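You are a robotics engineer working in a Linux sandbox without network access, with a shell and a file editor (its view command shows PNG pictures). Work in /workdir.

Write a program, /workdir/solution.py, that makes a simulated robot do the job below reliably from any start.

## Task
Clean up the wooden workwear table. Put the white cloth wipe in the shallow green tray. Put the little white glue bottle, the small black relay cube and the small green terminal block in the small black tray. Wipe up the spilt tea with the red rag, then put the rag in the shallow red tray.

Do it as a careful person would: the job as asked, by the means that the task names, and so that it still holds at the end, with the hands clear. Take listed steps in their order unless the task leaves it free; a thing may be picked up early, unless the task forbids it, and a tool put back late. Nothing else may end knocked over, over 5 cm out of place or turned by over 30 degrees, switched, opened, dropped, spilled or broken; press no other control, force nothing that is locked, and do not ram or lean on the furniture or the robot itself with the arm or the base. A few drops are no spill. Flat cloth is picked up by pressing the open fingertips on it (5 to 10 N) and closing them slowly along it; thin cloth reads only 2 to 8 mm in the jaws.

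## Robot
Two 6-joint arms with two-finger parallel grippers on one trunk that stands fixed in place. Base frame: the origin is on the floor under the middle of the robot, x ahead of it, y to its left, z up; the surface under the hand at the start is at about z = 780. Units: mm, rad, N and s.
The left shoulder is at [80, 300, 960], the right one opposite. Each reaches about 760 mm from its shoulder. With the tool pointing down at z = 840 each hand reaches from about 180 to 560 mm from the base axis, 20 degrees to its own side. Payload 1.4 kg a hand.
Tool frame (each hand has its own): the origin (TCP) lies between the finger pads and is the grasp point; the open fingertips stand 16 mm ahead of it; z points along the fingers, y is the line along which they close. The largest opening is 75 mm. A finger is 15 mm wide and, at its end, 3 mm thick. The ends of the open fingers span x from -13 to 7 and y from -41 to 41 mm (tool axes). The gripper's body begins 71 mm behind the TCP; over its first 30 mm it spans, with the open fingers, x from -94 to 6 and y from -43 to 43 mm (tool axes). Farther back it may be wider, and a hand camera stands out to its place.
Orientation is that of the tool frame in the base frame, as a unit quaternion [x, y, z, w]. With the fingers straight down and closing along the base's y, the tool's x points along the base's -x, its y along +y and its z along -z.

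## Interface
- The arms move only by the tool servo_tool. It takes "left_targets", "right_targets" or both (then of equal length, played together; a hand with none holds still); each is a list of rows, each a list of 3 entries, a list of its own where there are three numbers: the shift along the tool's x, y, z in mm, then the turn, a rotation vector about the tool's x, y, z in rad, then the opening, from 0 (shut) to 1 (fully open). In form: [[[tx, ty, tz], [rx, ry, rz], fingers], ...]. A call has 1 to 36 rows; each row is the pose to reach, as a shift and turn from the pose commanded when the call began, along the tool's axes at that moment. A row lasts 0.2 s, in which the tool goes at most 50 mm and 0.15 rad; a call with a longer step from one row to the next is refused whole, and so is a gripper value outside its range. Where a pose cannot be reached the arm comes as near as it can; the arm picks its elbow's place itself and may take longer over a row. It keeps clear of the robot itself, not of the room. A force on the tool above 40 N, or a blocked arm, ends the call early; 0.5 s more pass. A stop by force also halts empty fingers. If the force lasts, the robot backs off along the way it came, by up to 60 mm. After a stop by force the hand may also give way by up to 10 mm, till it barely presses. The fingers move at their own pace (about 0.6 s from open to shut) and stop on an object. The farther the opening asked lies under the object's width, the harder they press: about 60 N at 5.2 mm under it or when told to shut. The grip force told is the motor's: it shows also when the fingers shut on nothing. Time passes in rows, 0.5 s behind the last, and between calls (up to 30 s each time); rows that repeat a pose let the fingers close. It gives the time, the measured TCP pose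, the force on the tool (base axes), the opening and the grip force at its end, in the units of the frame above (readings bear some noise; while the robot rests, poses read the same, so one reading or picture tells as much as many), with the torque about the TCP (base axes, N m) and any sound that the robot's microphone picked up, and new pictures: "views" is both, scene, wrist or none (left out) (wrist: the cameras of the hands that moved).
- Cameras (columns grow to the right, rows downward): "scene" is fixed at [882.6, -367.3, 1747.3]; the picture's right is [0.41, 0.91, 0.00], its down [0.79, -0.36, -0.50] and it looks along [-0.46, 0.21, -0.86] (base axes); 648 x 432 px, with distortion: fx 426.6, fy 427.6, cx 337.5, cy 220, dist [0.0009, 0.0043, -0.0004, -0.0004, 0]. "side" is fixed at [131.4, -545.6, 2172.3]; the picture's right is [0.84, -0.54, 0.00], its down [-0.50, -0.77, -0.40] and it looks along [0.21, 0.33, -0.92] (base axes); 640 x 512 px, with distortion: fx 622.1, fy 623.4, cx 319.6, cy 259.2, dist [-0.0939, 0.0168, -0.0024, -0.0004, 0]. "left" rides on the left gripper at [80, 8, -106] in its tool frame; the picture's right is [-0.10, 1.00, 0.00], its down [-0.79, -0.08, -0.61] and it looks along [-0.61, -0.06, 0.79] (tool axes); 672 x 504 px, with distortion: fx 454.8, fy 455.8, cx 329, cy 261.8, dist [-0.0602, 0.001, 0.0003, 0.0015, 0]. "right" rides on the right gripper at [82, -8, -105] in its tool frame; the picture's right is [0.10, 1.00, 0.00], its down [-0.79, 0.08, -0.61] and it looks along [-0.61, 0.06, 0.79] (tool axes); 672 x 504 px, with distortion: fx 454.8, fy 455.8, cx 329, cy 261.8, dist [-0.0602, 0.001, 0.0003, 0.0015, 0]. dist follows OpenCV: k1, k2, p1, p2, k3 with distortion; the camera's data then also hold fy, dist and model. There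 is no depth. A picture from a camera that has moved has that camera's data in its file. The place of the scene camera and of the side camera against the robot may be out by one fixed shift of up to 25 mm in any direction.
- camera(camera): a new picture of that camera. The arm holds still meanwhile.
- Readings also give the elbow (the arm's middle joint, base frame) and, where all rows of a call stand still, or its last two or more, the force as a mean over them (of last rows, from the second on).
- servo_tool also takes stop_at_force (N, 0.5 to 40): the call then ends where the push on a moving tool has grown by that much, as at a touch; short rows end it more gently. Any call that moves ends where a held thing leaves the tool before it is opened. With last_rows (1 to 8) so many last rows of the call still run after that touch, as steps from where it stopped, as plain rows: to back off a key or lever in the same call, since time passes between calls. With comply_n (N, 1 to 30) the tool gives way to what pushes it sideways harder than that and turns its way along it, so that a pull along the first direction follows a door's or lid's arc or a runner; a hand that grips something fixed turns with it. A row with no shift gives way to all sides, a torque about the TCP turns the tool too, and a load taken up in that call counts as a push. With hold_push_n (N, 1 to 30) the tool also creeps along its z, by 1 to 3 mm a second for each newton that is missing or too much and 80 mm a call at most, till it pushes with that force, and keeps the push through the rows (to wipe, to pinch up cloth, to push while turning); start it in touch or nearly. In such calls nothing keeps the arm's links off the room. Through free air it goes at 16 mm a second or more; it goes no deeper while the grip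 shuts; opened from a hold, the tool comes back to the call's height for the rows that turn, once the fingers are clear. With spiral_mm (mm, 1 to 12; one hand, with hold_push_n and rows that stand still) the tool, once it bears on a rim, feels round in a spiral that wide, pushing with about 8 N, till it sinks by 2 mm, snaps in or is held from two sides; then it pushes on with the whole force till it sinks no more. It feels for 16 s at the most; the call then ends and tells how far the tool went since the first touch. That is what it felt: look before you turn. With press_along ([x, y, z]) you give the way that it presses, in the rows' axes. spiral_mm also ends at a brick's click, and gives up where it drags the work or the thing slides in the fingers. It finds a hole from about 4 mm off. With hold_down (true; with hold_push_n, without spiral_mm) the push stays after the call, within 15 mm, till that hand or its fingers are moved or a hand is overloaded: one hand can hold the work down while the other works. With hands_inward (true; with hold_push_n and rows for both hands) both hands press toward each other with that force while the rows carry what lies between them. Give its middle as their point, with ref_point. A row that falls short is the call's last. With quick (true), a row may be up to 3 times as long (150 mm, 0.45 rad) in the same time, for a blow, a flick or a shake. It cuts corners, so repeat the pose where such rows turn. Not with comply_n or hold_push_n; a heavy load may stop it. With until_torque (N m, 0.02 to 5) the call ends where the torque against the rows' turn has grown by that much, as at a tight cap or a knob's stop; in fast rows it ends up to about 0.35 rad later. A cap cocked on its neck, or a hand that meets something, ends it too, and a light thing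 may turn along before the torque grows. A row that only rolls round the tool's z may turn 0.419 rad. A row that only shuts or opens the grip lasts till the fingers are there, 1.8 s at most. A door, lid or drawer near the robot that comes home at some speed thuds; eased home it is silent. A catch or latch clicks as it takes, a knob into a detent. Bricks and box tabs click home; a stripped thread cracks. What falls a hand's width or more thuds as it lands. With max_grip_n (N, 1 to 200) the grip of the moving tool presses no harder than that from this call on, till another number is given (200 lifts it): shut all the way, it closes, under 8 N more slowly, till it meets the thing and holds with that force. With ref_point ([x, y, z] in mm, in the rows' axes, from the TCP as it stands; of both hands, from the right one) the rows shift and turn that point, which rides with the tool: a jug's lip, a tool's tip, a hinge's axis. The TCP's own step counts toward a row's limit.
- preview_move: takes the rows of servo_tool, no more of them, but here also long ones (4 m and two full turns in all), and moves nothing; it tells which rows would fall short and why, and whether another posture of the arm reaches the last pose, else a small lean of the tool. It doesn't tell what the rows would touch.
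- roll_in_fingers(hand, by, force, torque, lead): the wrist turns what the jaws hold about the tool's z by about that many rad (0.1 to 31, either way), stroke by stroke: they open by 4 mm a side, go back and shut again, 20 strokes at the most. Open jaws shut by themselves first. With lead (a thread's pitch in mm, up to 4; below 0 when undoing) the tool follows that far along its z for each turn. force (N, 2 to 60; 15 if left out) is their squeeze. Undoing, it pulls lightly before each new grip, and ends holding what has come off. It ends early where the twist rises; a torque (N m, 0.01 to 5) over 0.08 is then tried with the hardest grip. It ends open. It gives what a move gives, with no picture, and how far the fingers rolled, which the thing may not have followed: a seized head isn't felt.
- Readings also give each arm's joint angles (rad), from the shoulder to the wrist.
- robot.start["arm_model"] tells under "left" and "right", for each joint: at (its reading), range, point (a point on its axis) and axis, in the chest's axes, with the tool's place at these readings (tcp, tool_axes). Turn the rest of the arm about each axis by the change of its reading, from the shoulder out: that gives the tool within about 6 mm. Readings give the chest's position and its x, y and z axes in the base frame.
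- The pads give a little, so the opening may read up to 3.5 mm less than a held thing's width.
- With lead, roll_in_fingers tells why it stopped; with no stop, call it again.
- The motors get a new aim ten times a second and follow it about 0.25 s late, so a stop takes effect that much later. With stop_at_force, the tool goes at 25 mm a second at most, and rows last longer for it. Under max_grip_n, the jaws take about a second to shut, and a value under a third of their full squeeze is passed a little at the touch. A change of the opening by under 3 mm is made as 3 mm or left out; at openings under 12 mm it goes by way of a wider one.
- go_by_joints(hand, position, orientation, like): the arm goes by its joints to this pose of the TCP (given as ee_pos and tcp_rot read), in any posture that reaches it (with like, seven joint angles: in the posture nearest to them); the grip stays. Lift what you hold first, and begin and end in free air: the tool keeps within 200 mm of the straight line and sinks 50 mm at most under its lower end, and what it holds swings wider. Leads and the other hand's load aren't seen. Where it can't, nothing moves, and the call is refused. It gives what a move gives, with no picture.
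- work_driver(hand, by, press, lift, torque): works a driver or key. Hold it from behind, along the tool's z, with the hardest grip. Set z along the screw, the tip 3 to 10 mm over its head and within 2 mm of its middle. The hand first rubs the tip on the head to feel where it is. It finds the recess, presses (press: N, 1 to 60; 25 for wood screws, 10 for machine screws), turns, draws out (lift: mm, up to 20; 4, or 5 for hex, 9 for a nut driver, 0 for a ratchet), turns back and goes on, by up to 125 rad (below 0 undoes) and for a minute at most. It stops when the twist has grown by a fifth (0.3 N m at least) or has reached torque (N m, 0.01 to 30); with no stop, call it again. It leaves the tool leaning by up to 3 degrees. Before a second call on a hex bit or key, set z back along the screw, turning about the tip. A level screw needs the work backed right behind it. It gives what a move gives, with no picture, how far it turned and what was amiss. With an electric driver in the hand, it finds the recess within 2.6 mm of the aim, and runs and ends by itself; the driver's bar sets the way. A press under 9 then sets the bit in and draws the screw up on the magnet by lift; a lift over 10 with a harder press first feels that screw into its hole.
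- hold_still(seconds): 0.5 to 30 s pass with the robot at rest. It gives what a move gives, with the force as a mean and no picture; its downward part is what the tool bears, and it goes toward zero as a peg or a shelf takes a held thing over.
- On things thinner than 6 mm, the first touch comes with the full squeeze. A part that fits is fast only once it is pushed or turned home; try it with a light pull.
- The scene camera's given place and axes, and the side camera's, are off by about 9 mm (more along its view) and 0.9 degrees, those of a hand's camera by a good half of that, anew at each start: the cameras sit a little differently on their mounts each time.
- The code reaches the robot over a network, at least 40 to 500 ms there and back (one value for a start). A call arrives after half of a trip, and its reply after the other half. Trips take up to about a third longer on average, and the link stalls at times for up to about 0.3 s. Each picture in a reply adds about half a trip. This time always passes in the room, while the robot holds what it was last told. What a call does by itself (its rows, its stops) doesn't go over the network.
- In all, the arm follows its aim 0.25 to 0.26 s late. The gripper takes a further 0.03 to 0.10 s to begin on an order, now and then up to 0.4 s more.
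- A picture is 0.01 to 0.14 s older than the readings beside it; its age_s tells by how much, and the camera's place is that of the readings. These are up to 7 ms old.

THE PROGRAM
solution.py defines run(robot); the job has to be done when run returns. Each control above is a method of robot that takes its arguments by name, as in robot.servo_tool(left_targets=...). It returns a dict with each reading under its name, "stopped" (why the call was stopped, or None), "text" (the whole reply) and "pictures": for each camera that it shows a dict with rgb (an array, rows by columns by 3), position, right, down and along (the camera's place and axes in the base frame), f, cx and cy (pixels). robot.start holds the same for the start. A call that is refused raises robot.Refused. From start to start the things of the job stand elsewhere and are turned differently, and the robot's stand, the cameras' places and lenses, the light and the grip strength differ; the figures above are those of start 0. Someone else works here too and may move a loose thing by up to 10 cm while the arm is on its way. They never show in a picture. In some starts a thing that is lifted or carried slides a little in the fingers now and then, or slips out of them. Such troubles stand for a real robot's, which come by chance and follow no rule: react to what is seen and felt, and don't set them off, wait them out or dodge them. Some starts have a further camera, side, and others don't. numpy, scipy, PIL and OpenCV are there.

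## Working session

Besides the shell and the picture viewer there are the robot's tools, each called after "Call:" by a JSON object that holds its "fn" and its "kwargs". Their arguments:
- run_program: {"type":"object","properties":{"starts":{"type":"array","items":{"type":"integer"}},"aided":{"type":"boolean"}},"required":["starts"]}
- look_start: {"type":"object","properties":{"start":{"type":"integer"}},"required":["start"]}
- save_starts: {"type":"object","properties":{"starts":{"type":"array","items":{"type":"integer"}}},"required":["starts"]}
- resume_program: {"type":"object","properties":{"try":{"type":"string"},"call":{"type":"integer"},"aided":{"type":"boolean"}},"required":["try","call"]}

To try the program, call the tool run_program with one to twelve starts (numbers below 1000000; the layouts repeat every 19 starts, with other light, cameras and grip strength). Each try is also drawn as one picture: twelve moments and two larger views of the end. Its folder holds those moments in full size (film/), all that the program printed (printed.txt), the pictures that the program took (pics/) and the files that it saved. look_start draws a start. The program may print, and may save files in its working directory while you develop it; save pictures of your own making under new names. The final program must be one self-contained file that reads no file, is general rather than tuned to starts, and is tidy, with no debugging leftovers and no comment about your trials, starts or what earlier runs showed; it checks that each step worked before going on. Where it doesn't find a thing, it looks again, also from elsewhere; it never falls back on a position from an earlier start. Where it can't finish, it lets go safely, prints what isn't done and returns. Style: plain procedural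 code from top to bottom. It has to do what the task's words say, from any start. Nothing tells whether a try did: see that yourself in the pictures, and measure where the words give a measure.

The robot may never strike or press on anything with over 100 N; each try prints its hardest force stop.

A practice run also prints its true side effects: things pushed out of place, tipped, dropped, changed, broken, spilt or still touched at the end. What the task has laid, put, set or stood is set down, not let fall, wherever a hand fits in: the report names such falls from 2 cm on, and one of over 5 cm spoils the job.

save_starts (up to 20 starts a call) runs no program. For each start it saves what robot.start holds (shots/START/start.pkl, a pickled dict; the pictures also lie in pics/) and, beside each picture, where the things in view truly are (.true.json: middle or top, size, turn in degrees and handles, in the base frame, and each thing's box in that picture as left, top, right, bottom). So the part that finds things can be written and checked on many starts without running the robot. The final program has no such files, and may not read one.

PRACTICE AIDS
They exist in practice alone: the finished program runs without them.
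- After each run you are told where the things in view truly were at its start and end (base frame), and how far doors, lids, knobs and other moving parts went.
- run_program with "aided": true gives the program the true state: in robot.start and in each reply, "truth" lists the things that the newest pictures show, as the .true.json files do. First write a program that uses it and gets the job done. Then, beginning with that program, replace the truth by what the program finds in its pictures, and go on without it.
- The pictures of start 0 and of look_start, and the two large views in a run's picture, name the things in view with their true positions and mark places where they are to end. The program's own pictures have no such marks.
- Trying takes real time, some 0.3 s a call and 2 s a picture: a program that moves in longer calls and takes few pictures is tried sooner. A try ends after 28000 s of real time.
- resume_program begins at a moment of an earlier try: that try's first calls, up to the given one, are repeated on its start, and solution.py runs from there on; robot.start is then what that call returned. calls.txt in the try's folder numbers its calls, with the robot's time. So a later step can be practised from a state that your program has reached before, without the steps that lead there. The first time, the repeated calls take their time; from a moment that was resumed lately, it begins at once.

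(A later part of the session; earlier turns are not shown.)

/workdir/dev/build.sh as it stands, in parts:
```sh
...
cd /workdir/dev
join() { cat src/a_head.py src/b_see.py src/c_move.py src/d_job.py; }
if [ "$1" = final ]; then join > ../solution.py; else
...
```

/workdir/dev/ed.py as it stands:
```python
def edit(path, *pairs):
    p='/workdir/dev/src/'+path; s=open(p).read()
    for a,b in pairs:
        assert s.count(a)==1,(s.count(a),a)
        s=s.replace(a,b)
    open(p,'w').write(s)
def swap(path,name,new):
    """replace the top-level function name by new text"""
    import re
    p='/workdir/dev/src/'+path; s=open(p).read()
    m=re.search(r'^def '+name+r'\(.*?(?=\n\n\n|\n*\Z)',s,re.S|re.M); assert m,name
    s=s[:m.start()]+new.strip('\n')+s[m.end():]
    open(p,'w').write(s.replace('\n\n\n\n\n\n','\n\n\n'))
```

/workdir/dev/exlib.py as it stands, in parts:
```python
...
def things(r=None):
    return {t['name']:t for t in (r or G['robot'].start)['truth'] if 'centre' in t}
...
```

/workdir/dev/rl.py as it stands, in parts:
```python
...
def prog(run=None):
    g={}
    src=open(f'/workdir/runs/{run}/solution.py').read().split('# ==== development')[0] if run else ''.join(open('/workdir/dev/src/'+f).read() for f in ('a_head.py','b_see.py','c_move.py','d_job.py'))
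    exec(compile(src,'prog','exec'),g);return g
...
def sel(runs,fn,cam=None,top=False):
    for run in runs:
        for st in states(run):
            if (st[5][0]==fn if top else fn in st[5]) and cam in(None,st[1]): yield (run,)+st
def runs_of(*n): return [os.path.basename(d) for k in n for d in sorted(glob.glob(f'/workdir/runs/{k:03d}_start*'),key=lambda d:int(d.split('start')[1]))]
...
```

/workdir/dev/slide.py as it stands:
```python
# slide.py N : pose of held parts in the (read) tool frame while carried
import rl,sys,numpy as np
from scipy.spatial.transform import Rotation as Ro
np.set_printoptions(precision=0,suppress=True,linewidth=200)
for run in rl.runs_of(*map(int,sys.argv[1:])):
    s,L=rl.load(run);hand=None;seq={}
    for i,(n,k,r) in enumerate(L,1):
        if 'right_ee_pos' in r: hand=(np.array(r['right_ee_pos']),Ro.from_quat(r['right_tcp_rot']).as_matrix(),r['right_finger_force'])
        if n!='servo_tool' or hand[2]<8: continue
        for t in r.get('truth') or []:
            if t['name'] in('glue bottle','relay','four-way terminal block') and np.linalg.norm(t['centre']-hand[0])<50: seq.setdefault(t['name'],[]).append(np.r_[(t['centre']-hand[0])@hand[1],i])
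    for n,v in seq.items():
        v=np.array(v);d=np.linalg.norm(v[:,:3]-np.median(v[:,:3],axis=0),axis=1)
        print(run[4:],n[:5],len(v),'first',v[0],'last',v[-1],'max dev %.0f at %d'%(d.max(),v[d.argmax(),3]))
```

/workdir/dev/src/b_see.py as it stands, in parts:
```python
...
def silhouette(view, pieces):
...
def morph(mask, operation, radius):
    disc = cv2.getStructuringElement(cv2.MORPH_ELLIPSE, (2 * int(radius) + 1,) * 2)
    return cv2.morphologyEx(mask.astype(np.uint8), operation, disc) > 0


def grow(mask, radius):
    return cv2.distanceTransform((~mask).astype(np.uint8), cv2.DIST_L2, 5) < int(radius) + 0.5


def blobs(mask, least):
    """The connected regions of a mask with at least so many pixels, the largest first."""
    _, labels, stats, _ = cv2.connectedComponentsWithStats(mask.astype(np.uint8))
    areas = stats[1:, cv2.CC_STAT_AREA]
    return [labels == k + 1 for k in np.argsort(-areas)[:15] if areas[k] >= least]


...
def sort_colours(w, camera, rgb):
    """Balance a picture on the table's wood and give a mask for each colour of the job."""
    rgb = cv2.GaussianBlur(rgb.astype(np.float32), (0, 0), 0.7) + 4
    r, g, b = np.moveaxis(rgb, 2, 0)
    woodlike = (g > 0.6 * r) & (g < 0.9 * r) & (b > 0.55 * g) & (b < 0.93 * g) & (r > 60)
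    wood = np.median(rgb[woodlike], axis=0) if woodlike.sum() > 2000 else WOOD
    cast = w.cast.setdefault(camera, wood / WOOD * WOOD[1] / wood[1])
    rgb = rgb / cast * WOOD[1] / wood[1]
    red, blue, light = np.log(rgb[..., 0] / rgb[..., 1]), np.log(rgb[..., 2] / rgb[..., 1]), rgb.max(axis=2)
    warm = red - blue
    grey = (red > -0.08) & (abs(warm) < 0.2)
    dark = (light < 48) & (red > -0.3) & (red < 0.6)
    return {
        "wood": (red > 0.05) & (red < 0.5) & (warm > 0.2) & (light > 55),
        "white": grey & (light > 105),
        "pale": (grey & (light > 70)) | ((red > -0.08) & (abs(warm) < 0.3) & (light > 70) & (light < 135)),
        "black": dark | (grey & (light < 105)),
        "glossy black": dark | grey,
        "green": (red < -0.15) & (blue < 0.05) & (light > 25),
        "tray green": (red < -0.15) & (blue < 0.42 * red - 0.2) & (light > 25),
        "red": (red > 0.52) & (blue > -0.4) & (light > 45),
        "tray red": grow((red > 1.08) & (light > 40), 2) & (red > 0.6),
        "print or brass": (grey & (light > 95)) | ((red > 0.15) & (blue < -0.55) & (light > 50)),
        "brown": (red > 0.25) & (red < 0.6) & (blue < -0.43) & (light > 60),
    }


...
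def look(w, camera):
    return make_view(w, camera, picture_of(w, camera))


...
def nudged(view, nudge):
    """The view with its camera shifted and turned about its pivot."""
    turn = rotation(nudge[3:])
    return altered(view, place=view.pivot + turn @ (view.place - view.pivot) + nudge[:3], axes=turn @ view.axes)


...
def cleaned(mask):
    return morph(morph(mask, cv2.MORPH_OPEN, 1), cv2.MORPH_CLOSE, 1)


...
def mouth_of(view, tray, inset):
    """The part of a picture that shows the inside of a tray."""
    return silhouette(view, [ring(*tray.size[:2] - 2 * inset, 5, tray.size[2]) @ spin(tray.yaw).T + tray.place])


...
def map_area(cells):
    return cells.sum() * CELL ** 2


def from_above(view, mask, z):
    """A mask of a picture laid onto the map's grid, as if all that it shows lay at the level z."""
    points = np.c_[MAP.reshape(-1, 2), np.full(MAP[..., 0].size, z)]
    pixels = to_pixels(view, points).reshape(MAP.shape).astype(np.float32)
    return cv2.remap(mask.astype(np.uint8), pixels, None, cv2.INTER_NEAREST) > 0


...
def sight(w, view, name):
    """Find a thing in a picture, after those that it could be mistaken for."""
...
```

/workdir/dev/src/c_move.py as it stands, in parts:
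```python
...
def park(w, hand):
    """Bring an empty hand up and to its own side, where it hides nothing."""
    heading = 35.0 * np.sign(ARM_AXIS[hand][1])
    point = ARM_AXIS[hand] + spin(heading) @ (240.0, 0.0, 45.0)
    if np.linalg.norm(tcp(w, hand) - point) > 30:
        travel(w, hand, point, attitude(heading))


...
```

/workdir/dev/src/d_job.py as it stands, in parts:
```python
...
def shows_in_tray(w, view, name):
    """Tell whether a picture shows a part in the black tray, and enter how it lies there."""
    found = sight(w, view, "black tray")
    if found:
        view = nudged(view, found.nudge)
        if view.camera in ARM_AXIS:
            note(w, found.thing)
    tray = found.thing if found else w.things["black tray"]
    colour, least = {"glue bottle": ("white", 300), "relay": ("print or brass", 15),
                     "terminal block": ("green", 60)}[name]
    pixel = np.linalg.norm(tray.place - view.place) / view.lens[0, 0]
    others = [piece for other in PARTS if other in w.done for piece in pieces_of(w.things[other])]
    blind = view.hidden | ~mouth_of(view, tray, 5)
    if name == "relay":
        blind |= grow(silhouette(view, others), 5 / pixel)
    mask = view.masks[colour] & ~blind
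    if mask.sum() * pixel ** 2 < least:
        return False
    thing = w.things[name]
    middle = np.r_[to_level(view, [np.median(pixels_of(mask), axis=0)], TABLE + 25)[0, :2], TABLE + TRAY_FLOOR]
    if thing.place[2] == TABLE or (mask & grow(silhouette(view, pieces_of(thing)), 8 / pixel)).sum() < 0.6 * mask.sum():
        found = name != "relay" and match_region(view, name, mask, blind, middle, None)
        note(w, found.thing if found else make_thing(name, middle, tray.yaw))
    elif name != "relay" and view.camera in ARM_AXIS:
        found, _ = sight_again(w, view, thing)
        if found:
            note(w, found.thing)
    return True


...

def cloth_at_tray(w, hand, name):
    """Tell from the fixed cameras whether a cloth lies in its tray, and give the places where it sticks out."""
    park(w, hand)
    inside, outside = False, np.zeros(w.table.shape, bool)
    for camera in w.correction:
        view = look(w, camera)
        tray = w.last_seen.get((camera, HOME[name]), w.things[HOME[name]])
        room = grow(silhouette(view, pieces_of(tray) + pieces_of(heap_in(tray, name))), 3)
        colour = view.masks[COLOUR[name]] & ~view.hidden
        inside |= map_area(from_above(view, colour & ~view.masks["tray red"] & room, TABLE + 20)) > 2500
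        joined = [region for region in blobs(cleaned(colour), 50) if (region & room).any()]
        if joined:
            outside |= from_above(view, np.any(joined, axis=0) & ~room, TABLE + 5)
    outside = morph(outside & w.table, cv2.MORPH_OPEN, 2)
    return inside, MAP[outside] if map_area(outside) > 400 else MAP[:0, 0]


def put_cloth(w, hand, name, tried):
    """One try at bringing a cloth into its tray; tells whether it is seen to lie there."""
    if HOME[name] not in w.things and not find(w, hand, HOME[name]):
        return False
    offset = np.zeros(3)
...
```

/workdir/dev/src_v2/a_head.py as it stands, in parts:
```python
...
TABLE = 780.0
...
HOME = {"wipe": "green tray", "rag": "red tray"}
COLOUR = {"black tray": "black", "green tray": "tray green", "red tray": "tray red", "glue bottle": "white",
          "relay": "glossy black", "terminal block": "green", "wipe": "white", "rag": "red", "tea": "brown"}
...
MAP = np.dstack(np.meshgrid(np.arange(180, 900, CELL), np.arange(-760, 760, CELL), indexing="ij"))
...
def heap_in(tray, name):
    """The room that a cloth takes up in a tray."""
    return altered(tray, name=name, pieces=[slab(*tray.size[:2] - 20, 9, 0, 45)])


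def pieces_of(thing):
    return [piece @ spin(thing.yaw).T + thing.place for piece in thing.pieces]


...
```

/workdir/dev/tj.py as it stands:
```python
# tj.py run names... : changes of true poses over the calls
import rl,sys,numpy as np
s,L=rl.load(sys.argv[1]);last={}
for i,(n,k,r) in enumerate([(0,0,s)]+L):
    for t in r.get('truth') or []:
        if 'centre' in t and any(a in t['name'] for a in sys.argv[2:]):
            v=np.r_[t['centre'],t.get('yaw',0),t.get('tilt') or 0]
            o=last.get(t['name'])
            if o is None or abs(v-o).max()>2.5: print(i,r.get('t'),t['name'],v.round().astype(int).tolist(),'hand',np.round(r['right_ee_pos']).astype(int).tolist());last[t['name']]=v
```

```bash
cd /workdir/dev; python3 - <<'E'
from ed import *
edit('b_see.py',
('''    dark = (light < 48) & (red > -0.3) & (red < 0.6)
''','''    dark = (light < 48) & (red > -0.3) & (red < 0.6)
    shade = np.log(rgb[..., 0])
'''),
('''        "brown": (red''','''        "folds": abs(cv2.GaussianBlur(shade, (0, 0), 0.7) - cv2.GaussianBlur(shade, (0, 0), 2.4)) > 0.04,
        "brown": (red'''))
swap('d_job.py','cloth_at_tray','''
def cloth_at_tray(w, hand, name):
    """Tell from the fixed cameras whether a cloth lies in its tray, and give the places where it sticks out."""
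    park(w, hand)
    inside, outside = False, np.zeros(w.table.shape, bool)
    for camera in w.correction:
        view = look(w, camera)
        found = sight(w, view, HOME[name])
        view, tray = (nudged(view, found.nudge), found.thing) if found else (view, w.things[HOME[name]])
        cloth = view.masks[COLOUR[name]] & ~view.hidden
        room = grow(silhouette(view, pieces_of(tray) + pieces_of(heap_in(tray, name))), 3)
        joined = [region for region in blobs(cleaned(cloth), 50) if (region & room).any()]
        cloth &= ~view.masks["tray red"]
        if joined:
            outside |= from_above(view, np.any(joined, axis=0) & cloth & ~room, TABLE + 5)
        if name == "rag":  # a sheen on the red tray has the rag's colour, but no folds
            cloth &= view.masks["folds"]
        inside |= map_area(from_above(view, cloth & mouth_of(view, tray, 22), TABLE + 20)) > 500
    outside = morph(outside & w.table, cv2.MORPH_OPEN, 2)
    return inside, MAP[outside] if map_area(outside) > 400 else MAP[:0, 0]
''')
E
./build.sh; cat > t16.py <<'E'
import rl,sys,numpy as np,cv2
g=rl.prog();globals().update({k:v for k,v in g.items() if not k.startswith('__')})
g['park']=lambda *a:None
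def one(st):
    run,i,cam,pic,w,T,stack=st;name='rag' if 'tea' in w.done else 'wipe';w.correction={cam:w.correction[cam]};g['picture_of']=lambda w,c:pic
    a,b=cloth_at_tray(w,'left',name);return f"{run[9:]}/{i}{name[0]}:{int(a)},{len(b)*4}"
import multiprocessing as mp
print(' '.join(mp.Pool(2).map(one,list(rl.sel(rl.runs_of(*map(int,sys.argv[1:])),'cloth_at_tray',top=True)))))
E
python3 t16.py 8; cat > lint.py <<'E'
import ast,builtins,sys
src=''.join(open('/workdir/dev/src/'+f).read() for f in ('a_head.py','b_see.py','c_move.py','d_job.py'))
t=ast.parse(src);g=set(dir(builtins))
for n in t.body:
    if isinstance(n,(ast.FunctionDef,)): g.add(n.name)
    elif isinstance(n,ast.Assign):
        for x in ast.walk(n):
            if isinstance(x,ast.Name) and isinstance(x.ctx,ast.Store): g.add(x.id)
    elif isinstance(n,(ast.Import,ast.ImportFrom)):
        for a in n.names: g.add((a.asname or a.name).split('.')[0])
used=set()
for f in t.body:
    loc=set();loads=set()
    for x in ast.walk(f):
        if isinstance(x,ast.Name) and isinstance(x.ctx,ast.Store): loc.add(x.id)
        if isinstance(x,ast.arg): loc.add(x.arg)
        if isinstance(x,ast.FunctionDef): loc.add(x.name)
        if isinstance(x,ast.ExceptHandler) and x.name: loc.add(x.name)
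    for x in ast.walk(f):
        if isinstance(x,ast.Name) and isinstance(x.ctx,ast.Load):
            used.add(x.id); loads.add(x.id)
            if x.id not in g and x.id not in loc: print('undefined',x.id,getattr(f,'name',''),x.lineno)
    if isinstance(f,ast.FunctionDef):
        for l in loc-loads-{f.name,'_'}: print('unused local',f.name,l)
print('unused globals',g-used-set(dir(builtins)))
for i,l in enumerate(src.split('\n'),1):
    if len(l)>120: print('long',i,l[:60])
E
python3 lint.py; grep -n "last_seen\|load.pitch" src/*.py
```

```text
1464 ../solution.py
0/27w:0,0 0/28w:0,0 0/51w:1,0 0/52w:1,0 0/297r:1,0 0/298r:1,0 1/30w:1,0 1/31w:1,0 1/331r:1,0 1/332r:1,0 1/334r:1,0 1/335r:1,0 1/355r:1,0 1/356r:1,0 1/358r:1,0 1/359r:1,0 1/379r:1,0 1/380r:1,0 1/382r:1,0 1/383r:1,0 1/404r:1,0 1/405r:1,0 1/407r:1,0 1/408r:1,0 1/427r:1,0 1/428r:1,0 1/430r:1,0 1/431r:1,0 1/451r:1,0 1/452r:1,0 1/454r:1,0 1/455r:1,0 1/475r:1,0 1/476r:1,0 1/478r:1,0 1/479r:1,0 1/499r:1,0 1/500r:1,0 2/30w:1,0 2/31w:1,0 2/395r:1,0 2/396r:1,0 3/29w:1,0 3/30w:1,0 3/218r:1,0 3/219r:1,452 3/221r:1,0 3/222r:1,460 3/242r:1,0 3/243r:1,0 5/28w:1,0 5/29w:1,0 5/191r:1,0 5/192r:1,0 6/29w:1,0 6/30w:1,0 6/383r:1,0 6/384r:1,0 7/30w:1,0 7/31w:1,0 7/171r:1,0 7/172r:1,0 8/29w:1,0 8/30w:1,0 8/400r:1,0 8/401r:1,0 8/403r:1,0 8/404r:1,0 8/424r:1,0 8/425r:1,0 8/427r:1,0 8/428r:1,0 8/448r:1,0 8/449r:1,0 8/451r:1,0 8/452r:1,0 8/472r:1,0 8/473r:1,0 8/475r:1,0 8/476r:1,0 8/496r:1,0 8/497r:1,0 8/499r:1,0 8/500r:1,0 8/520r:1,0 8/521r:1,0 8/523r:1,0 8/524r:1,0 8/544r:1,0 8/545r:1,0 8/547r:1,0 8/548r:1,0 8/569r:1,0 8/570r:1,0
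unused globals {'run'}
```

```bash
cd /workdir/dev; python3 - <<'E'
from ed import *
edit('d_job.py',('''    thing = w.things[name]
    middle =''','''    thing = w.things.get(name)
    expected = thing and thing.place[2] > TABLE and grow(silhouette(view, pieces_of(thing)), 8 / pixel)
    middle ='''),
('''    if thing.place[2] == TABLE or (mask & grow(silhouette(view, pieces_of(thing)), 8 / pixel)).sum() < 0.6 * mask.sum():
''','''    if (mask & expected).sum() < 0.6 * mask.sum():
'''))
edit('d_job.py',('''    expected = thing and thing.place[2] > TABLE and grow(silhouette(view, pieces_of(thing)), 8 / pixel)
''','''    expected = grow(silhouette(view, pieces_of(thing) if thing and thing.place[2] > TABLE else []), 8 / pixel)
'''))
E
./build.sh; python3 lint.py
```

```text
1465 ../solution.py
unused globals {'run'}
```

Call:
{"fn": "run_program", "kwargs": {"starts": [2,6,9,10,11,12,13,14,15,17], "aided": true}}

```text
start 2: the program ran to its end; ended at 297 s after 189 calls; force stops 0; side effects: none; picture: runs/009_start2/film.png
truly, at the start (base frame, mm): white wipe middle [400.0, -282.0, 781.0], its own corners [[501.0, -331.0, 781.0], [499.0, -331.0, 783.0], [301.0, -326.0, 782.0], [301.0, -329.0, 781.0]], 52% lying open; green pass tray top [346.0, -128.0, 783.0], turned -5.0 degrees; glue bottle middle [400.0, -442.0, 827.0], turned 134.0 degrees; black parts tray middle [714.0, -211.0, 800.0], turned -55.0 degrees; relay middle [564.0, -473.0, 793.0], turned -85.0 degrees; four-way terminal block middle [621.0, -336.0, 789.0], turned 22.0 degrees; shop rag middle [448.0, 291.0, 781.0], its own corners [[587.0, 184.0, 782.0], [558.0, 421.0, 784.0], [318.0, 395.0, 782.0], [346.0, 157.0, 781.0]], 100% lying open; red reject tray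 middle [390.0, 50.0, 791.0], turned -180.0 degrees; green pass tray middle [346.0, -128.0, 791.0], turned -5.0 degrees
truly, at the end (base frame, mm): white wipe middle [357.0, -128.0, 792.0], its own corners [[337.0, -177.0, 785.0], [349.0, -181.0, 785.0], [327.0, -165.0, 785.0], [331.0, -168.0, 785.0]], 17% lying open; green pass tray top [346.0, -128.0, 783.0], turned -5.0 degrees; glue bottle middle [754.0, -235.0, 831.0], turned 160.0 degrees; black parts tray middle [723.0, -209.0, 800.0], turned -59.0 degrees; relay middle [739.0, -179.0, 797.0], turned 38.0 degrees; four-way terminal block middle [695.0, -186.0, 793.0], turned 21.0 degrees; shop rag middle [379.0, 56.0, 800.0], its own corners [[361.0, 5.0, 785.0], [450.0, 110.0, 794.0], [362.0, 62.0, 785.0], [338.0, 27.0, 786.0]], 24% lying open; red reject tray middle [390.0, 50.0, 791.0], turned -180.0 degrees; green pass tray middle [346.0, -128.0, 791.0], turned -5.0 degrees
terminal block: it meets something above the tray's floor
All done.
calls 189 t 297 cpu 14

start 6: the program ran to its end; ended at 304 s after 185 calls; force stops 0; side effects: none; picture: runs/009_start6/film.png
truly, at the start (base frame, mm): white wipe middle [400.0, -232.0, 781.0], its own corners [[501.0, -281.0, 781.0], [499.0, -281.0, 783.0], [301.0, -276.0, 782.0], [301.0, -279.0, 781.0]], 52% lying open; green pass tray top [366.0, -61.0, 783.0], turned 173.0 degrees; glue bottle middle [305.0, -416.0, 827.0], turned 111.0 degrees; black parts tray middle [708.0, -152.0, 800.0], turned -79.0 degrees; relay middle [462.0, -387.0, 793.0], turned -117.0 degrees; four-way terminal block middle [531.0, -328.0, 789.0], turned 81.0 degrees; shop rag middle [448.0, 342.0, 781.0], its own corners [[587.0, 235.0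, 782.0], [557.0, 472.0, 784.0], [318.0, 445.0, 782.0], [346.0, 208.0, 781.0]], 100% lying open; red reject tray middle [392.0, 126.0, 791.0], turned -174.0 degrees; green pass tray middle [366.0, -61.0, 791.0], turned 173.0 degrees
truly, at the end (base frame, mm): white wipe middle [367.0, -58.0, 791.0], its own corners [[356.0, -100.0, 785.0], [371.0, -109.0, 785.0], [340.0, -98.0, 785.0], [350.0, -99.0, 785.0]], 25% lying open; green pass tray top [366.0, -61.0, 783.0], turned 173.0 degrees; glue bottle middle [727.0, -117.0, 831.0], turned -151.0 degrees; black parts tray middle [710.0, -151.0, 800.0], turned -79.0 degrees; relay middle [735.0, -184.0, 797.0], turned 174.0 degrees; four-way terminal block middle [697.0, -164.0, 793.0], turned 11.0 degrees; shop rag middle [370.0, 126.0, 799.0], its own corners [[389.0, 91.0, 785.0], [437.0, 127.0, 785.0], [355.0, 104.0, 785.0], [337.0, 58.0, 786.0]], 19% lying open; red reject tray middle [392.0, 126.0, 791.0], turned -174.0 degrees; green pass tray middle [366.0, -61.0, 791.0], turned 173.0 degrees
terminal block: it meets something above the tray's floor
All done.
calls 185 t 304 cpu 14

start 9: the program ran to its end; ended at 465 s after 257 calls; force stops 0; side effects: none; picture: runs/009_start9/film.png
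truly, at the start (base frame, mm): white wipe middle [400.0, -282.0, 781.0], its own corners [[501.0, -331.0, 781.0], [499.0, -331.0, 783.0], [301.0, -326.0, 782.0], [301.0, -329.0, 781.0]], 52% lying open; green pass tray top [434.0, -131.0, 783.0], turned -20.0 degrees; glue bottle middle [363.0, -492.0, 827.0], turned 47.0 degrees; black parts tray middle [647.0, -187.0, 800.0], turned -65.0 degrees; relay middle [315.0, -392.0, 793.0], turned -161.0 degrees; four-way terminal block middle [557.0, -478.0, 789.0], turned -66.0 degrees; shop rag middle [448.0, 291.0, 781.0], its own corners [[587.0, 184.0, 782.0], [558.0, 421.0, 784.0], [318.0, 395.0, 782.0], [346.0, 157.0, 781.0]], 100% lying open; red reject tray middle [390.0, 50.0, 791.0], turned -180.0 degrees; green pass tray middle [434.0, -131.0, 791.0], turned -20.0 degrees
truly, at the end (base frame, mm): white wipe middle [431.0, -136.0, 791.0], its own corners [[406.0, -185.0, 785.0], [414.0, -188.0, 786.0], [375.0, -159.0, 786.0], [393.0, -169.0, 785.0]], 22% lying open; green pass tray top [434.0, -131.0, 783.0], turned -20.0 degrees; glue bottle middle [634.0, -159.0, 797.0], turned 98.0 degrees; black parts tray middle [647.0, -186.0, 800.0], turned -61.0 degrees; relay middle [673.0, -199.0, 797.0], turned -157.0 degrees; four-way terminal block middle [557.0, -479.0, 789.0], turned -64.0 degrees; shop rag middle [390.0, 49.0, 798.0], its own corners [[425.0, 57.0, 785.0], [481.0, 51.0, 786.0], [345.0, 104.0, 785.0], [343.0, 50.0, 786.0]], 25% lying open; red reject tray middle [390.0, 50.0, 791.0], turned -180.0 degrees; green pass tray middle [434.0, -131.0, 791.0], turned -20.0 degrees
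glue bottle: the hand was stopped (stopped in row 4 (right hand): the held thing left the tool; the commanded pose is now the measured one)
glue bottle: it meets something above the tray's floor
terminal block: it meets something above the tray's floor
terminal block: it meets something above the tray's floor
terminal block: it meets something above the tray's floor
terminal block: the black tray has moved
terminal block: the black tray has moved
terminal block: the black tray has moved
terminal block: the black tray has moved
terminal block: the black tray has moved
Not done: terminal block
calls 257 t 465 cpu 28

start 10: the program ran to its end; ended at 334 s after 190 calls; force stops 0; side effects: none; picture: runs/009_start10/film.png
truly, at the start (base frame, mm): white wipe middle [400.0, -232.0, 781.0], its own corners [[501.0, -281.0, 781.0], [499.0, -281.0, 783.0], [301.0, -276.0, 782.0], [301.0, -279.0, 781.0]], 52% lying open; green pass tray top [442.0, -67.0, 783.0], turned -2.0 degrees; glue bottle middle [328.0, -321.0, 827.0], turned -27.0 degrees; black parts tray middle [649.0, -160.0, 800.0], turned -41.0 degrees; relay middle [390.0, -404.0, 793.0], turned 101.0 degrees; four-way terminal block middle [612.0, -450.0, 789.0], turned -109.0 degrees; shop rag middle [448.0, 341.0, 781.0], its own corners [[587.0, 234.0, 782.0], [558.0, 471.0, 784.0], [318.0, 445.0, 782.0], [346.0, 207.0, 781.0]], 100% lying open; red reject tray middle [367.0, 108.0, 791.0], turned 167.0 degrees; green pass tray middle [442.0, -67.0, 791.0], turned -2.0 degrees
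truly, at the end (base frame, mm): white wipe middle [453.0, -67.0, 799.0], its own corners [[441.0, -24.0, 785.0], [517.0, -129.0, 787.0], [455.0, -142.0, 810.0], [401.0, -41.0, 790.0]], 31% lying open; green pass tray top [442.0, -67.0, 783.0], turned -2.0 degrees; glue bottle middle [701.0, -166.0, 831.0], turned 59.0 degrees; black parts tray middle [656.0, -157.0, 800.0], turned -42.0 degrees; relay middle [635.0, -115.0, 797.0], turned 153.0 degrees; four-way terminal block middle [653.0, -148.0, 793.0], turned 176.0 degrees; shop rag middle [369.0, 105.0, 799.0], its own corners [[399.0, 95.0, 785.0], [464.0, 121.0, 785.0], [344.0, 122.0, 785.0], [348.0, 56.0, 786.0]], 25% lying open; red reject tray middle [367.0, 108.0, 791.0], turned 167.0 degrees
wipe: it doesn't lie wholly in the green tray
All done.
calls 190 t 334 cpu 21

start 11: the program ran to its end; ended at 274 s after 162 calls; force stops 0; side effects: none; picture: runs/009_start11/film.png
truly, at the start (base frame, mm): white wipe middle [350.0, -282.0, 781.0], its own corners [[451.0, -331.0, 781.0], [449.0, -331.0, 783.0], [251.0, -326.0, 782.0], [251.0, -329.0, 781.0]], 52% lying open; green pass tray top [340.0, -120.0, 783.0], turned 180.0 degrees; glue bottle middle [266.0, -414.0, 827.0], turned 35.0 degrees; black parts tray middle [656.0, -162.0, 800.0], turned -8.0 degrees; relay middle [342.0, -378.0, 793.0], turned -30.0 degrees; four-way terminal block middle [465.0, -478.0, 789.0], turned -82.0 degrees; shop rag middle [398.0, 291.0, 781.0], its own corners [[537.0, 184.0, 782.0], [508.0, 421.0, 784.0], [268.0, 395.0, 782.0], [296.0, 157.0, 781.0]], 100% lying open; red reject tray middle [340.0, 50.0, 791.0], turned -180.0 degrees; green pass tray middle [340.0, -120.0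, 791.0], turned 180.0 degrees
truly, at the end (base frame, mm): white wipe middle [347.0, -123.0, 797.0], its own corners [[394.0, -172.0, 785.0], [398.0, -171.0, 787.0], [273.0, -137.0, 785.0], [373.0, -139.0, 785.0]], 26% lying open; green pass tray top [340.0, -120.0, 783.0], turned 180.0 degrees; glue bottle middle [691.0, -150.0, 831.0], turned 153.0 degrees; black parts tray middle [656.0, -162.0, 800.0], turned -8.0 degrees; relay middle [622.0, -140.0, 797.0], turned 2.0 degrees; four-way terminal block middle [648.0, -171.0, 793.0], turned -19.0 degrees; shop rag middle [337.0, 46.0, 799.0], its own corners [[371.0, 41.0, 785.0], [431.0, 85.0, 785.0], [305.0, 62.0, 792.0], [267.0, 19.0, 785.0]], 27% lying open; red reject tray middle [340.0, 50.0, 791.0], turned -180.0 degrees; green pass tray middle [340.0, -120.0, 791.0], turned 180.0 degrees
All done.
calls 162 t 274 cpu 16

start 12: the program ran to its end; ended at 347 s after 182 calls; force stops 0; side effects: none; picture: runs/009_start12/film.png
truly, at the start (base frame, mm): white wipe middle [450.0, -282.0, 781.0], its own corners [[551.0, -331.0, 781.0], [549.0, -331.0, 783.0], [351.0, -326.0, 782.0], [351.0, -329.0, 781.0]], 52% lying open; green pass tray top [465.0, -128.0, 783.0], turned -178.0 degrees; glue bottle middle [357.0, -508.0, 827.0], turned -7.0 degrees; black parts tray middle [662.0, -107.0, 800.0], turned 9.0 degrees; relay middle [546.0, -391.0, 793.0], turned -149.0 degrees; four-way terminal block middle [604.0, -391.0, 789.0], turned -9.0 degrees; shop rag middle [498.0, 291.0, 781.0], its own corners [[637.0, 184.0, 782.0], [608.0, 421.0, 784.0], [368.0, 395.0, 782.0], [396.0, 157.0, 781.0]], 100% lying open; red reject tray middle [431.0, 48.0, 791.0], turned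 -171.0 degrees; green pass tray middle [465.0, -128.0, 791.0], turned -178.0 degrees
truly, at the end (base frame, mm): white wipe middle [461.0, -115.0, 795.0], its own corners [[515.0, -108.0, 785.0], [516.0, -100.0, 787.0], [476.0, -172.0, 796.0], [480.0, -167.0, 787.0]], 19% lying open; green pass tray top [465.0, -128.0, 783.0], turned -178.0 degrees; glue bottle middle [711.0, -95.0, 831.0], turned 75.0 degrees; black parts tray middle [667.0, -108.0, 800.0], turned 10.0 degrees; relay middle [630.0, -113.0, 797.0], turned -172.0 degrees; four-way terminal block middle [669.0, -124.0, 793.0], turned 50.0 degrees; shop rag middle [415.0, 66.0, 801.0], its own corners [[397.0, 35.0, 786.0], [451.0, 111.0, 792.0], [316.0, 104.0, 798.0], [418.0, 47.0, 785.0]], 24% lying open; red reject tray middle [431.0, 48.0, 791.0], turned -171.0 degrees; green pass tray middle [465.0, -128.0, 791.0], turned -178.0 degrees
wipe: the hand was stopped (stopped in row 10 (right hand): the held thing left the tool; the commanded pose is now the measured one)
rag: it doesn't lie wholly in the red tray
All done.
calls 182 t 346 cpu 17

start 13: the program ran to its end; ended at 290 s after 165 calls; force stops 0; side effects: none; picture: runs/009_start13/film.png
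truly, at the start (base frame, mm): white wipe middle [350.0, -232.0, 781.0], its own corners [[451.0, -281.0, 781.0], [449.0, -281.0, 783.0], [251.0, -276.0, 782.0], [251.0, -279.0, 781.0]], 52% lying open; green pass tray top [448.0, -66.0, 783.0], turned -86.0 degrees; glue bottle middle [310.0, -322.0, 827.0], turned 163.0 degrees; black parts tray middle [635.0, -171.0, 800.0], turned -153.0 degrees; relay middle [403.0, -451.0, 793.0], turned 158.0 degrees; four-way terminal block middle [507.0, -373.0, 789.0], turned -2.0 degrees; shop rag middle [398.0, 341.0, 781.0], its own corners [[537.0, 234.0, 782.0], [508.0, 471.0, 784.0], [268.0, 445.0, 782.0], [296.0, 207.0, 781.0]], 100% lying open; red reject tray middle [327.0, 125.0, 791.0], turned -178.0 degrees; green pass tray middle [448.0, -66.0, 791.0], turned -86.0 degrees
truly, at the end (base frame, mm): white wipe middle [448.0, -58.0, 792.0], its own corners [[400.0, -79.0, 785.0], [403.0, -89.0, 785.0], [405.0, -48.0, 785.0], [408.0, -62.0, 785.0]], 19% lying open; green pass tray top [448.0, -66.0, 783.0], turned -86.0 degrees; glue bottle middle [680.0, -161.0, 831.0], turned -121.0 degrees; black parts tray middle [635.0, -171.0, 800.0], turned -153.0 degrees; relay middle [640.0, -143.0, 797.0], turned -121.0 degrees; four-way terminal block middle [618.0, -185.0, 793.0], turned -2.0 degrees; shop rag middle [327.0, 117.0, 798.0], its own corners [[396.0, 143.0, 785.0], [343.0, 127.0, 785.0], [293.0, 121.0, 785.0], [279.0, 72.0, 787.0]], 20% lying open; red reject tray middle [327.0, 125.0, 791.0], turned -178.0 degrees
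All done.
calls 165 t 290 cpu 19

start 14: the program ran to its end; ended at 337 s after 203 calls; force stops 0; side effects: none; picture: runs/009_start14/film.png
truly, at the start (base frame, mm): white wipe middle [400.0, -282.0, 781.0], its own corners [[501.0, -331.0, 781.0], [499.0, -331.0, 783.0], [301.0, -326.0, 782.0], [301.0, -329.0, 781.0]], 52% lying open; green pass tray top [409.0, -127.0, 783.0], turned 165.0 degrees; glue bottle middle [503.0, -448.0, 827.0], turned 66.0 degrees; black parts tray middle [622.0, -143.0, 800.0], turned -66.0 degrees; relay middle [383.0, -436.0, 793.0], turned 114.0 degrees; four-way terminal block middle [559.0, -299.0, 789.0], turned -82.0 degrees; shop rag middle [448.0, 291.0, 781.0], its own corners [[587.0, 184.0, 782.0], [558.0, 421.0, 784.0], [318.0, 395.0, 782.0], [346.0, 157.0, 781.0]], 100% lying open; red reject tray middle [364.0, 61.0, 791.0], turned 179.0 degrees; green pass tray middle [409.0, -127.0, 791.0], turned 165.0 degrees
truly, at the end (base frame, mm): white wipe middle [420.0, -124.0, 793.0], its own corners [[414.0, -166.0, 785.0], [436.0, -165.0, 785.0], [396.0, -168.0, 785.0], [404.0, -169.0, 785.0]], 20% lying open; green pass tray top [409.0, -127.0, 783.0], turned 165.0 degrees; glue bottle middle [635.0, -99.0, 831.0], turned 98.0 degrees; black parts tray middle [625.0, -142.0, 800.0], turned -66.0 degrees; relay middle [598.0, -116.0, 797.0], turned -149.0 degrees; four-way terminal block middle [635.0, -160.0, 793.0], turned 16.0 degrees; shop rag middle [359.0, 52.0, 801.0], its own corners [[388.0, 45.0, 792.0], [455.0, 44.0, 785.0], [326.0, 56.0, 785.0], [318.0, 51.0, 788.0]], 20% lying open; red reject tray middle [364.0, 61.0, 791.0], turned 179.0 degrees; green pass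 tray middle [409.0, -127.0, 791.0], turned 165.0 degrees
wipe: the hand was stopped (stopped in row 11 (right hand): the held thing left the tool; the commanded pose is now the measured one)
wipe: the hand was stopped (stopped in row 9 (right hand): the held thing left the tool; the commanded pose is now the measured one)
terminal block: the terminal block is not where it was seen
All done.
calls 203 t 337 cpu 23

start 15: the program ran to its end; ended at 268 s after 162 calls; force stops 0; side effects: none; picture: runs/009_start15/film.png
truly, at the start (base frame, mm): white wipe middle [400.0, -282.0, 781.0], its own corners [[501.0, -331.0, 781.0], [499.0, -331.0, 783.0], [301.0, -326.0, 782.0], [301.0, -329.0, 781.0]], 52% lying open; green pass tray top [361.0, -102.0, 783.0], turned -2.0 degrees; glue bottle middle [341.0, -400.0, 827.0], turned 159.0 degrees; black parts tray middle [711.0, -246.0, 800.0], turned -160.0 degrees; relay middle [480.0, -400.0, 793.0], turned -70.0 degrees; four-way terminal block middle [577.0, -238.0, 789.0], turned 15.0 degrees; shop rag middle [448.0, 291.0, 781.0], its own corners [[587.0, 184.0, 782.0], [558.0, 421.0, 784.0], [318.0, 395.0, 782.0], [346.0, 157.0, 781.0]], 100% lying open; red reject tray middle [364.0, 67.0, 791.0], turned -172.0 degrees; green pass tray middle [361.0, -102.0, 791.0], turned -2.0 degrees
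truly, at the end (base frame, mm): white wipe middle [356.0, -95.0, 792.0], its own corners [[363.0, -140.0, 785.0], [376.0, -138.0, 785.0], [323.0, -137.0, 786.0], [325.0, -139.0, 785.0]], 18% lying open; green pass tray top [361.0, -102.0, 783.0], turned -2.0 degrees; glue bottle middle [727.0, -258.0, 831.0], turned -138.0 degrees; black parts tray middle [699.0, -253.0, 800.0], turned -160.0 degrees; relay middle [700.0, -238.0, 797.0], turned 15.0 degrees; four-way terminal block middle [683.0, -274.0, 793.0], turned -29.0 degrees; shop rag middle [358.0, 78.0, 803.0], its own corners [[409.0, 59.0, 785.0], [436.0, 88.0, 786.0], [341.0, 84.0, 793.0], [318.0, 61.0, 785.0]], 19% lying open; red reject tray middle [364.0, 67.0, 791.0], turned -172.0 degrees; green pass tray middle [361.0, -102.0, 791.0], turned -2.0 degrees
All done.
calls 162 t 268 cpu 13

start 17: the program ran to its end; ended at 319 s after 186 calls; force stops 0; side effects: none; picture: runs/009_start17/film.png
truly, at the start (base frame, mm): white wipe middle [400.0, -232.0, 781.0], its own corners [[501.0, -281.0, 781.0], [499.0, -281.0, 783.0], [301.0, -276.0, 782.0], [301.0, -279.0, 781.0]], 52% lying open; green pass tray top [444.0, -74.0, 783.0], turned 19.0 degrees; glue bottle middle [331.0, -304.0, 827.0], turned -129.0 degrees; black parts tray middle [700.0, -152.0, 800.0], turned 116.0 degrees; relay middle [533.0, -384.0, 793.0], turned -2.0 degrees; four-way terminal block middle [468.0, -303.0, 789.0], turned 174.0 degrees; shop rag middle [448.0, 342.0, 781.0], its own corners [[587.0, 235.0, 782.0], [557.0, 472.0, 784.0], [318.0, 445.0, 782.0], [346.0, 208.0, 781.0]], 100% lying open; red reject tray middle [390.0, 100.0, 791.0], turned -180.0 degrees; green pass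 tray middle [444.0, -74.0, 791.0], turned 19.0 degrees
truly, at the end (base frame, mm): white wipe middle [443.0, -75.0, 792.0], its own corners [[480.0, -116.0, 785.0], [487.0, -112.0, 785.0], [454.0, -115.0, 785.0], [468.0, -106.0, 785.0]], 18% lying open; green pass tray top [444.0, -74.0, 783.0], turned 19.0 degrees; glue bottle middle [748.0, -165.0, 831.0], turned -61.0 degrees; black parts tray middle [711.0, -149.0, 800.0], turned 116.0 degrees; relay middle [712.0, -183.0, 797.0], turned 16.0 degrees; four-way terminal block middle [699.0, -124.0, 793.0], turned -153.0 degrees; shop rag middle [388.0, 93.0, 799.0], its own corners [[412.0, 80.0, 787.0], [442.0, 117.0, 785.0], [332.0, 78.0, 792.0], [350.0, 82.0, 786.0]], 22% lying open; red reject tray middle [390.0, 100.0, 791.0], turned -180.0 degrees
All done.
calls 186 t 319 cpu 16
```

```bash
cd /workdir; ls; ls dev; wc -l dev/src/*
```

```text
dev
pics
runs
shots
solution.py
start0
a.png
b.png
build.sh
calib.pkl
cs.py
data.py
ed.py
exlib.py
fing.py
hand.png
kin.py
lint.py
lm.py
m.png
m1.png
m2.py
mont.py
mp.py
o.py
reg.py
rl.py
scene0.png
scene9.png
side.png
slide.py
src
src_v1
src_v2
st.py
t1.py
t10.py
t11.py
t12.py
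t13.py
t14.py
t15.py
t16.py
t2.py
t3.pkl
t3.py
t4.pkl
t4.py
t5.py
t5hand.pkl
t5scene.pkl
t6.py
t7.py
t8.py
t9.py
tips.py
tj.py
tr.sh
truepose.py
wrap.py
  179 dev/src/a_head.py
  405 dev/src/b_see.py
  286 dev/src/c_move.py
  472 dev/src/d_job.py
 1342 total
```

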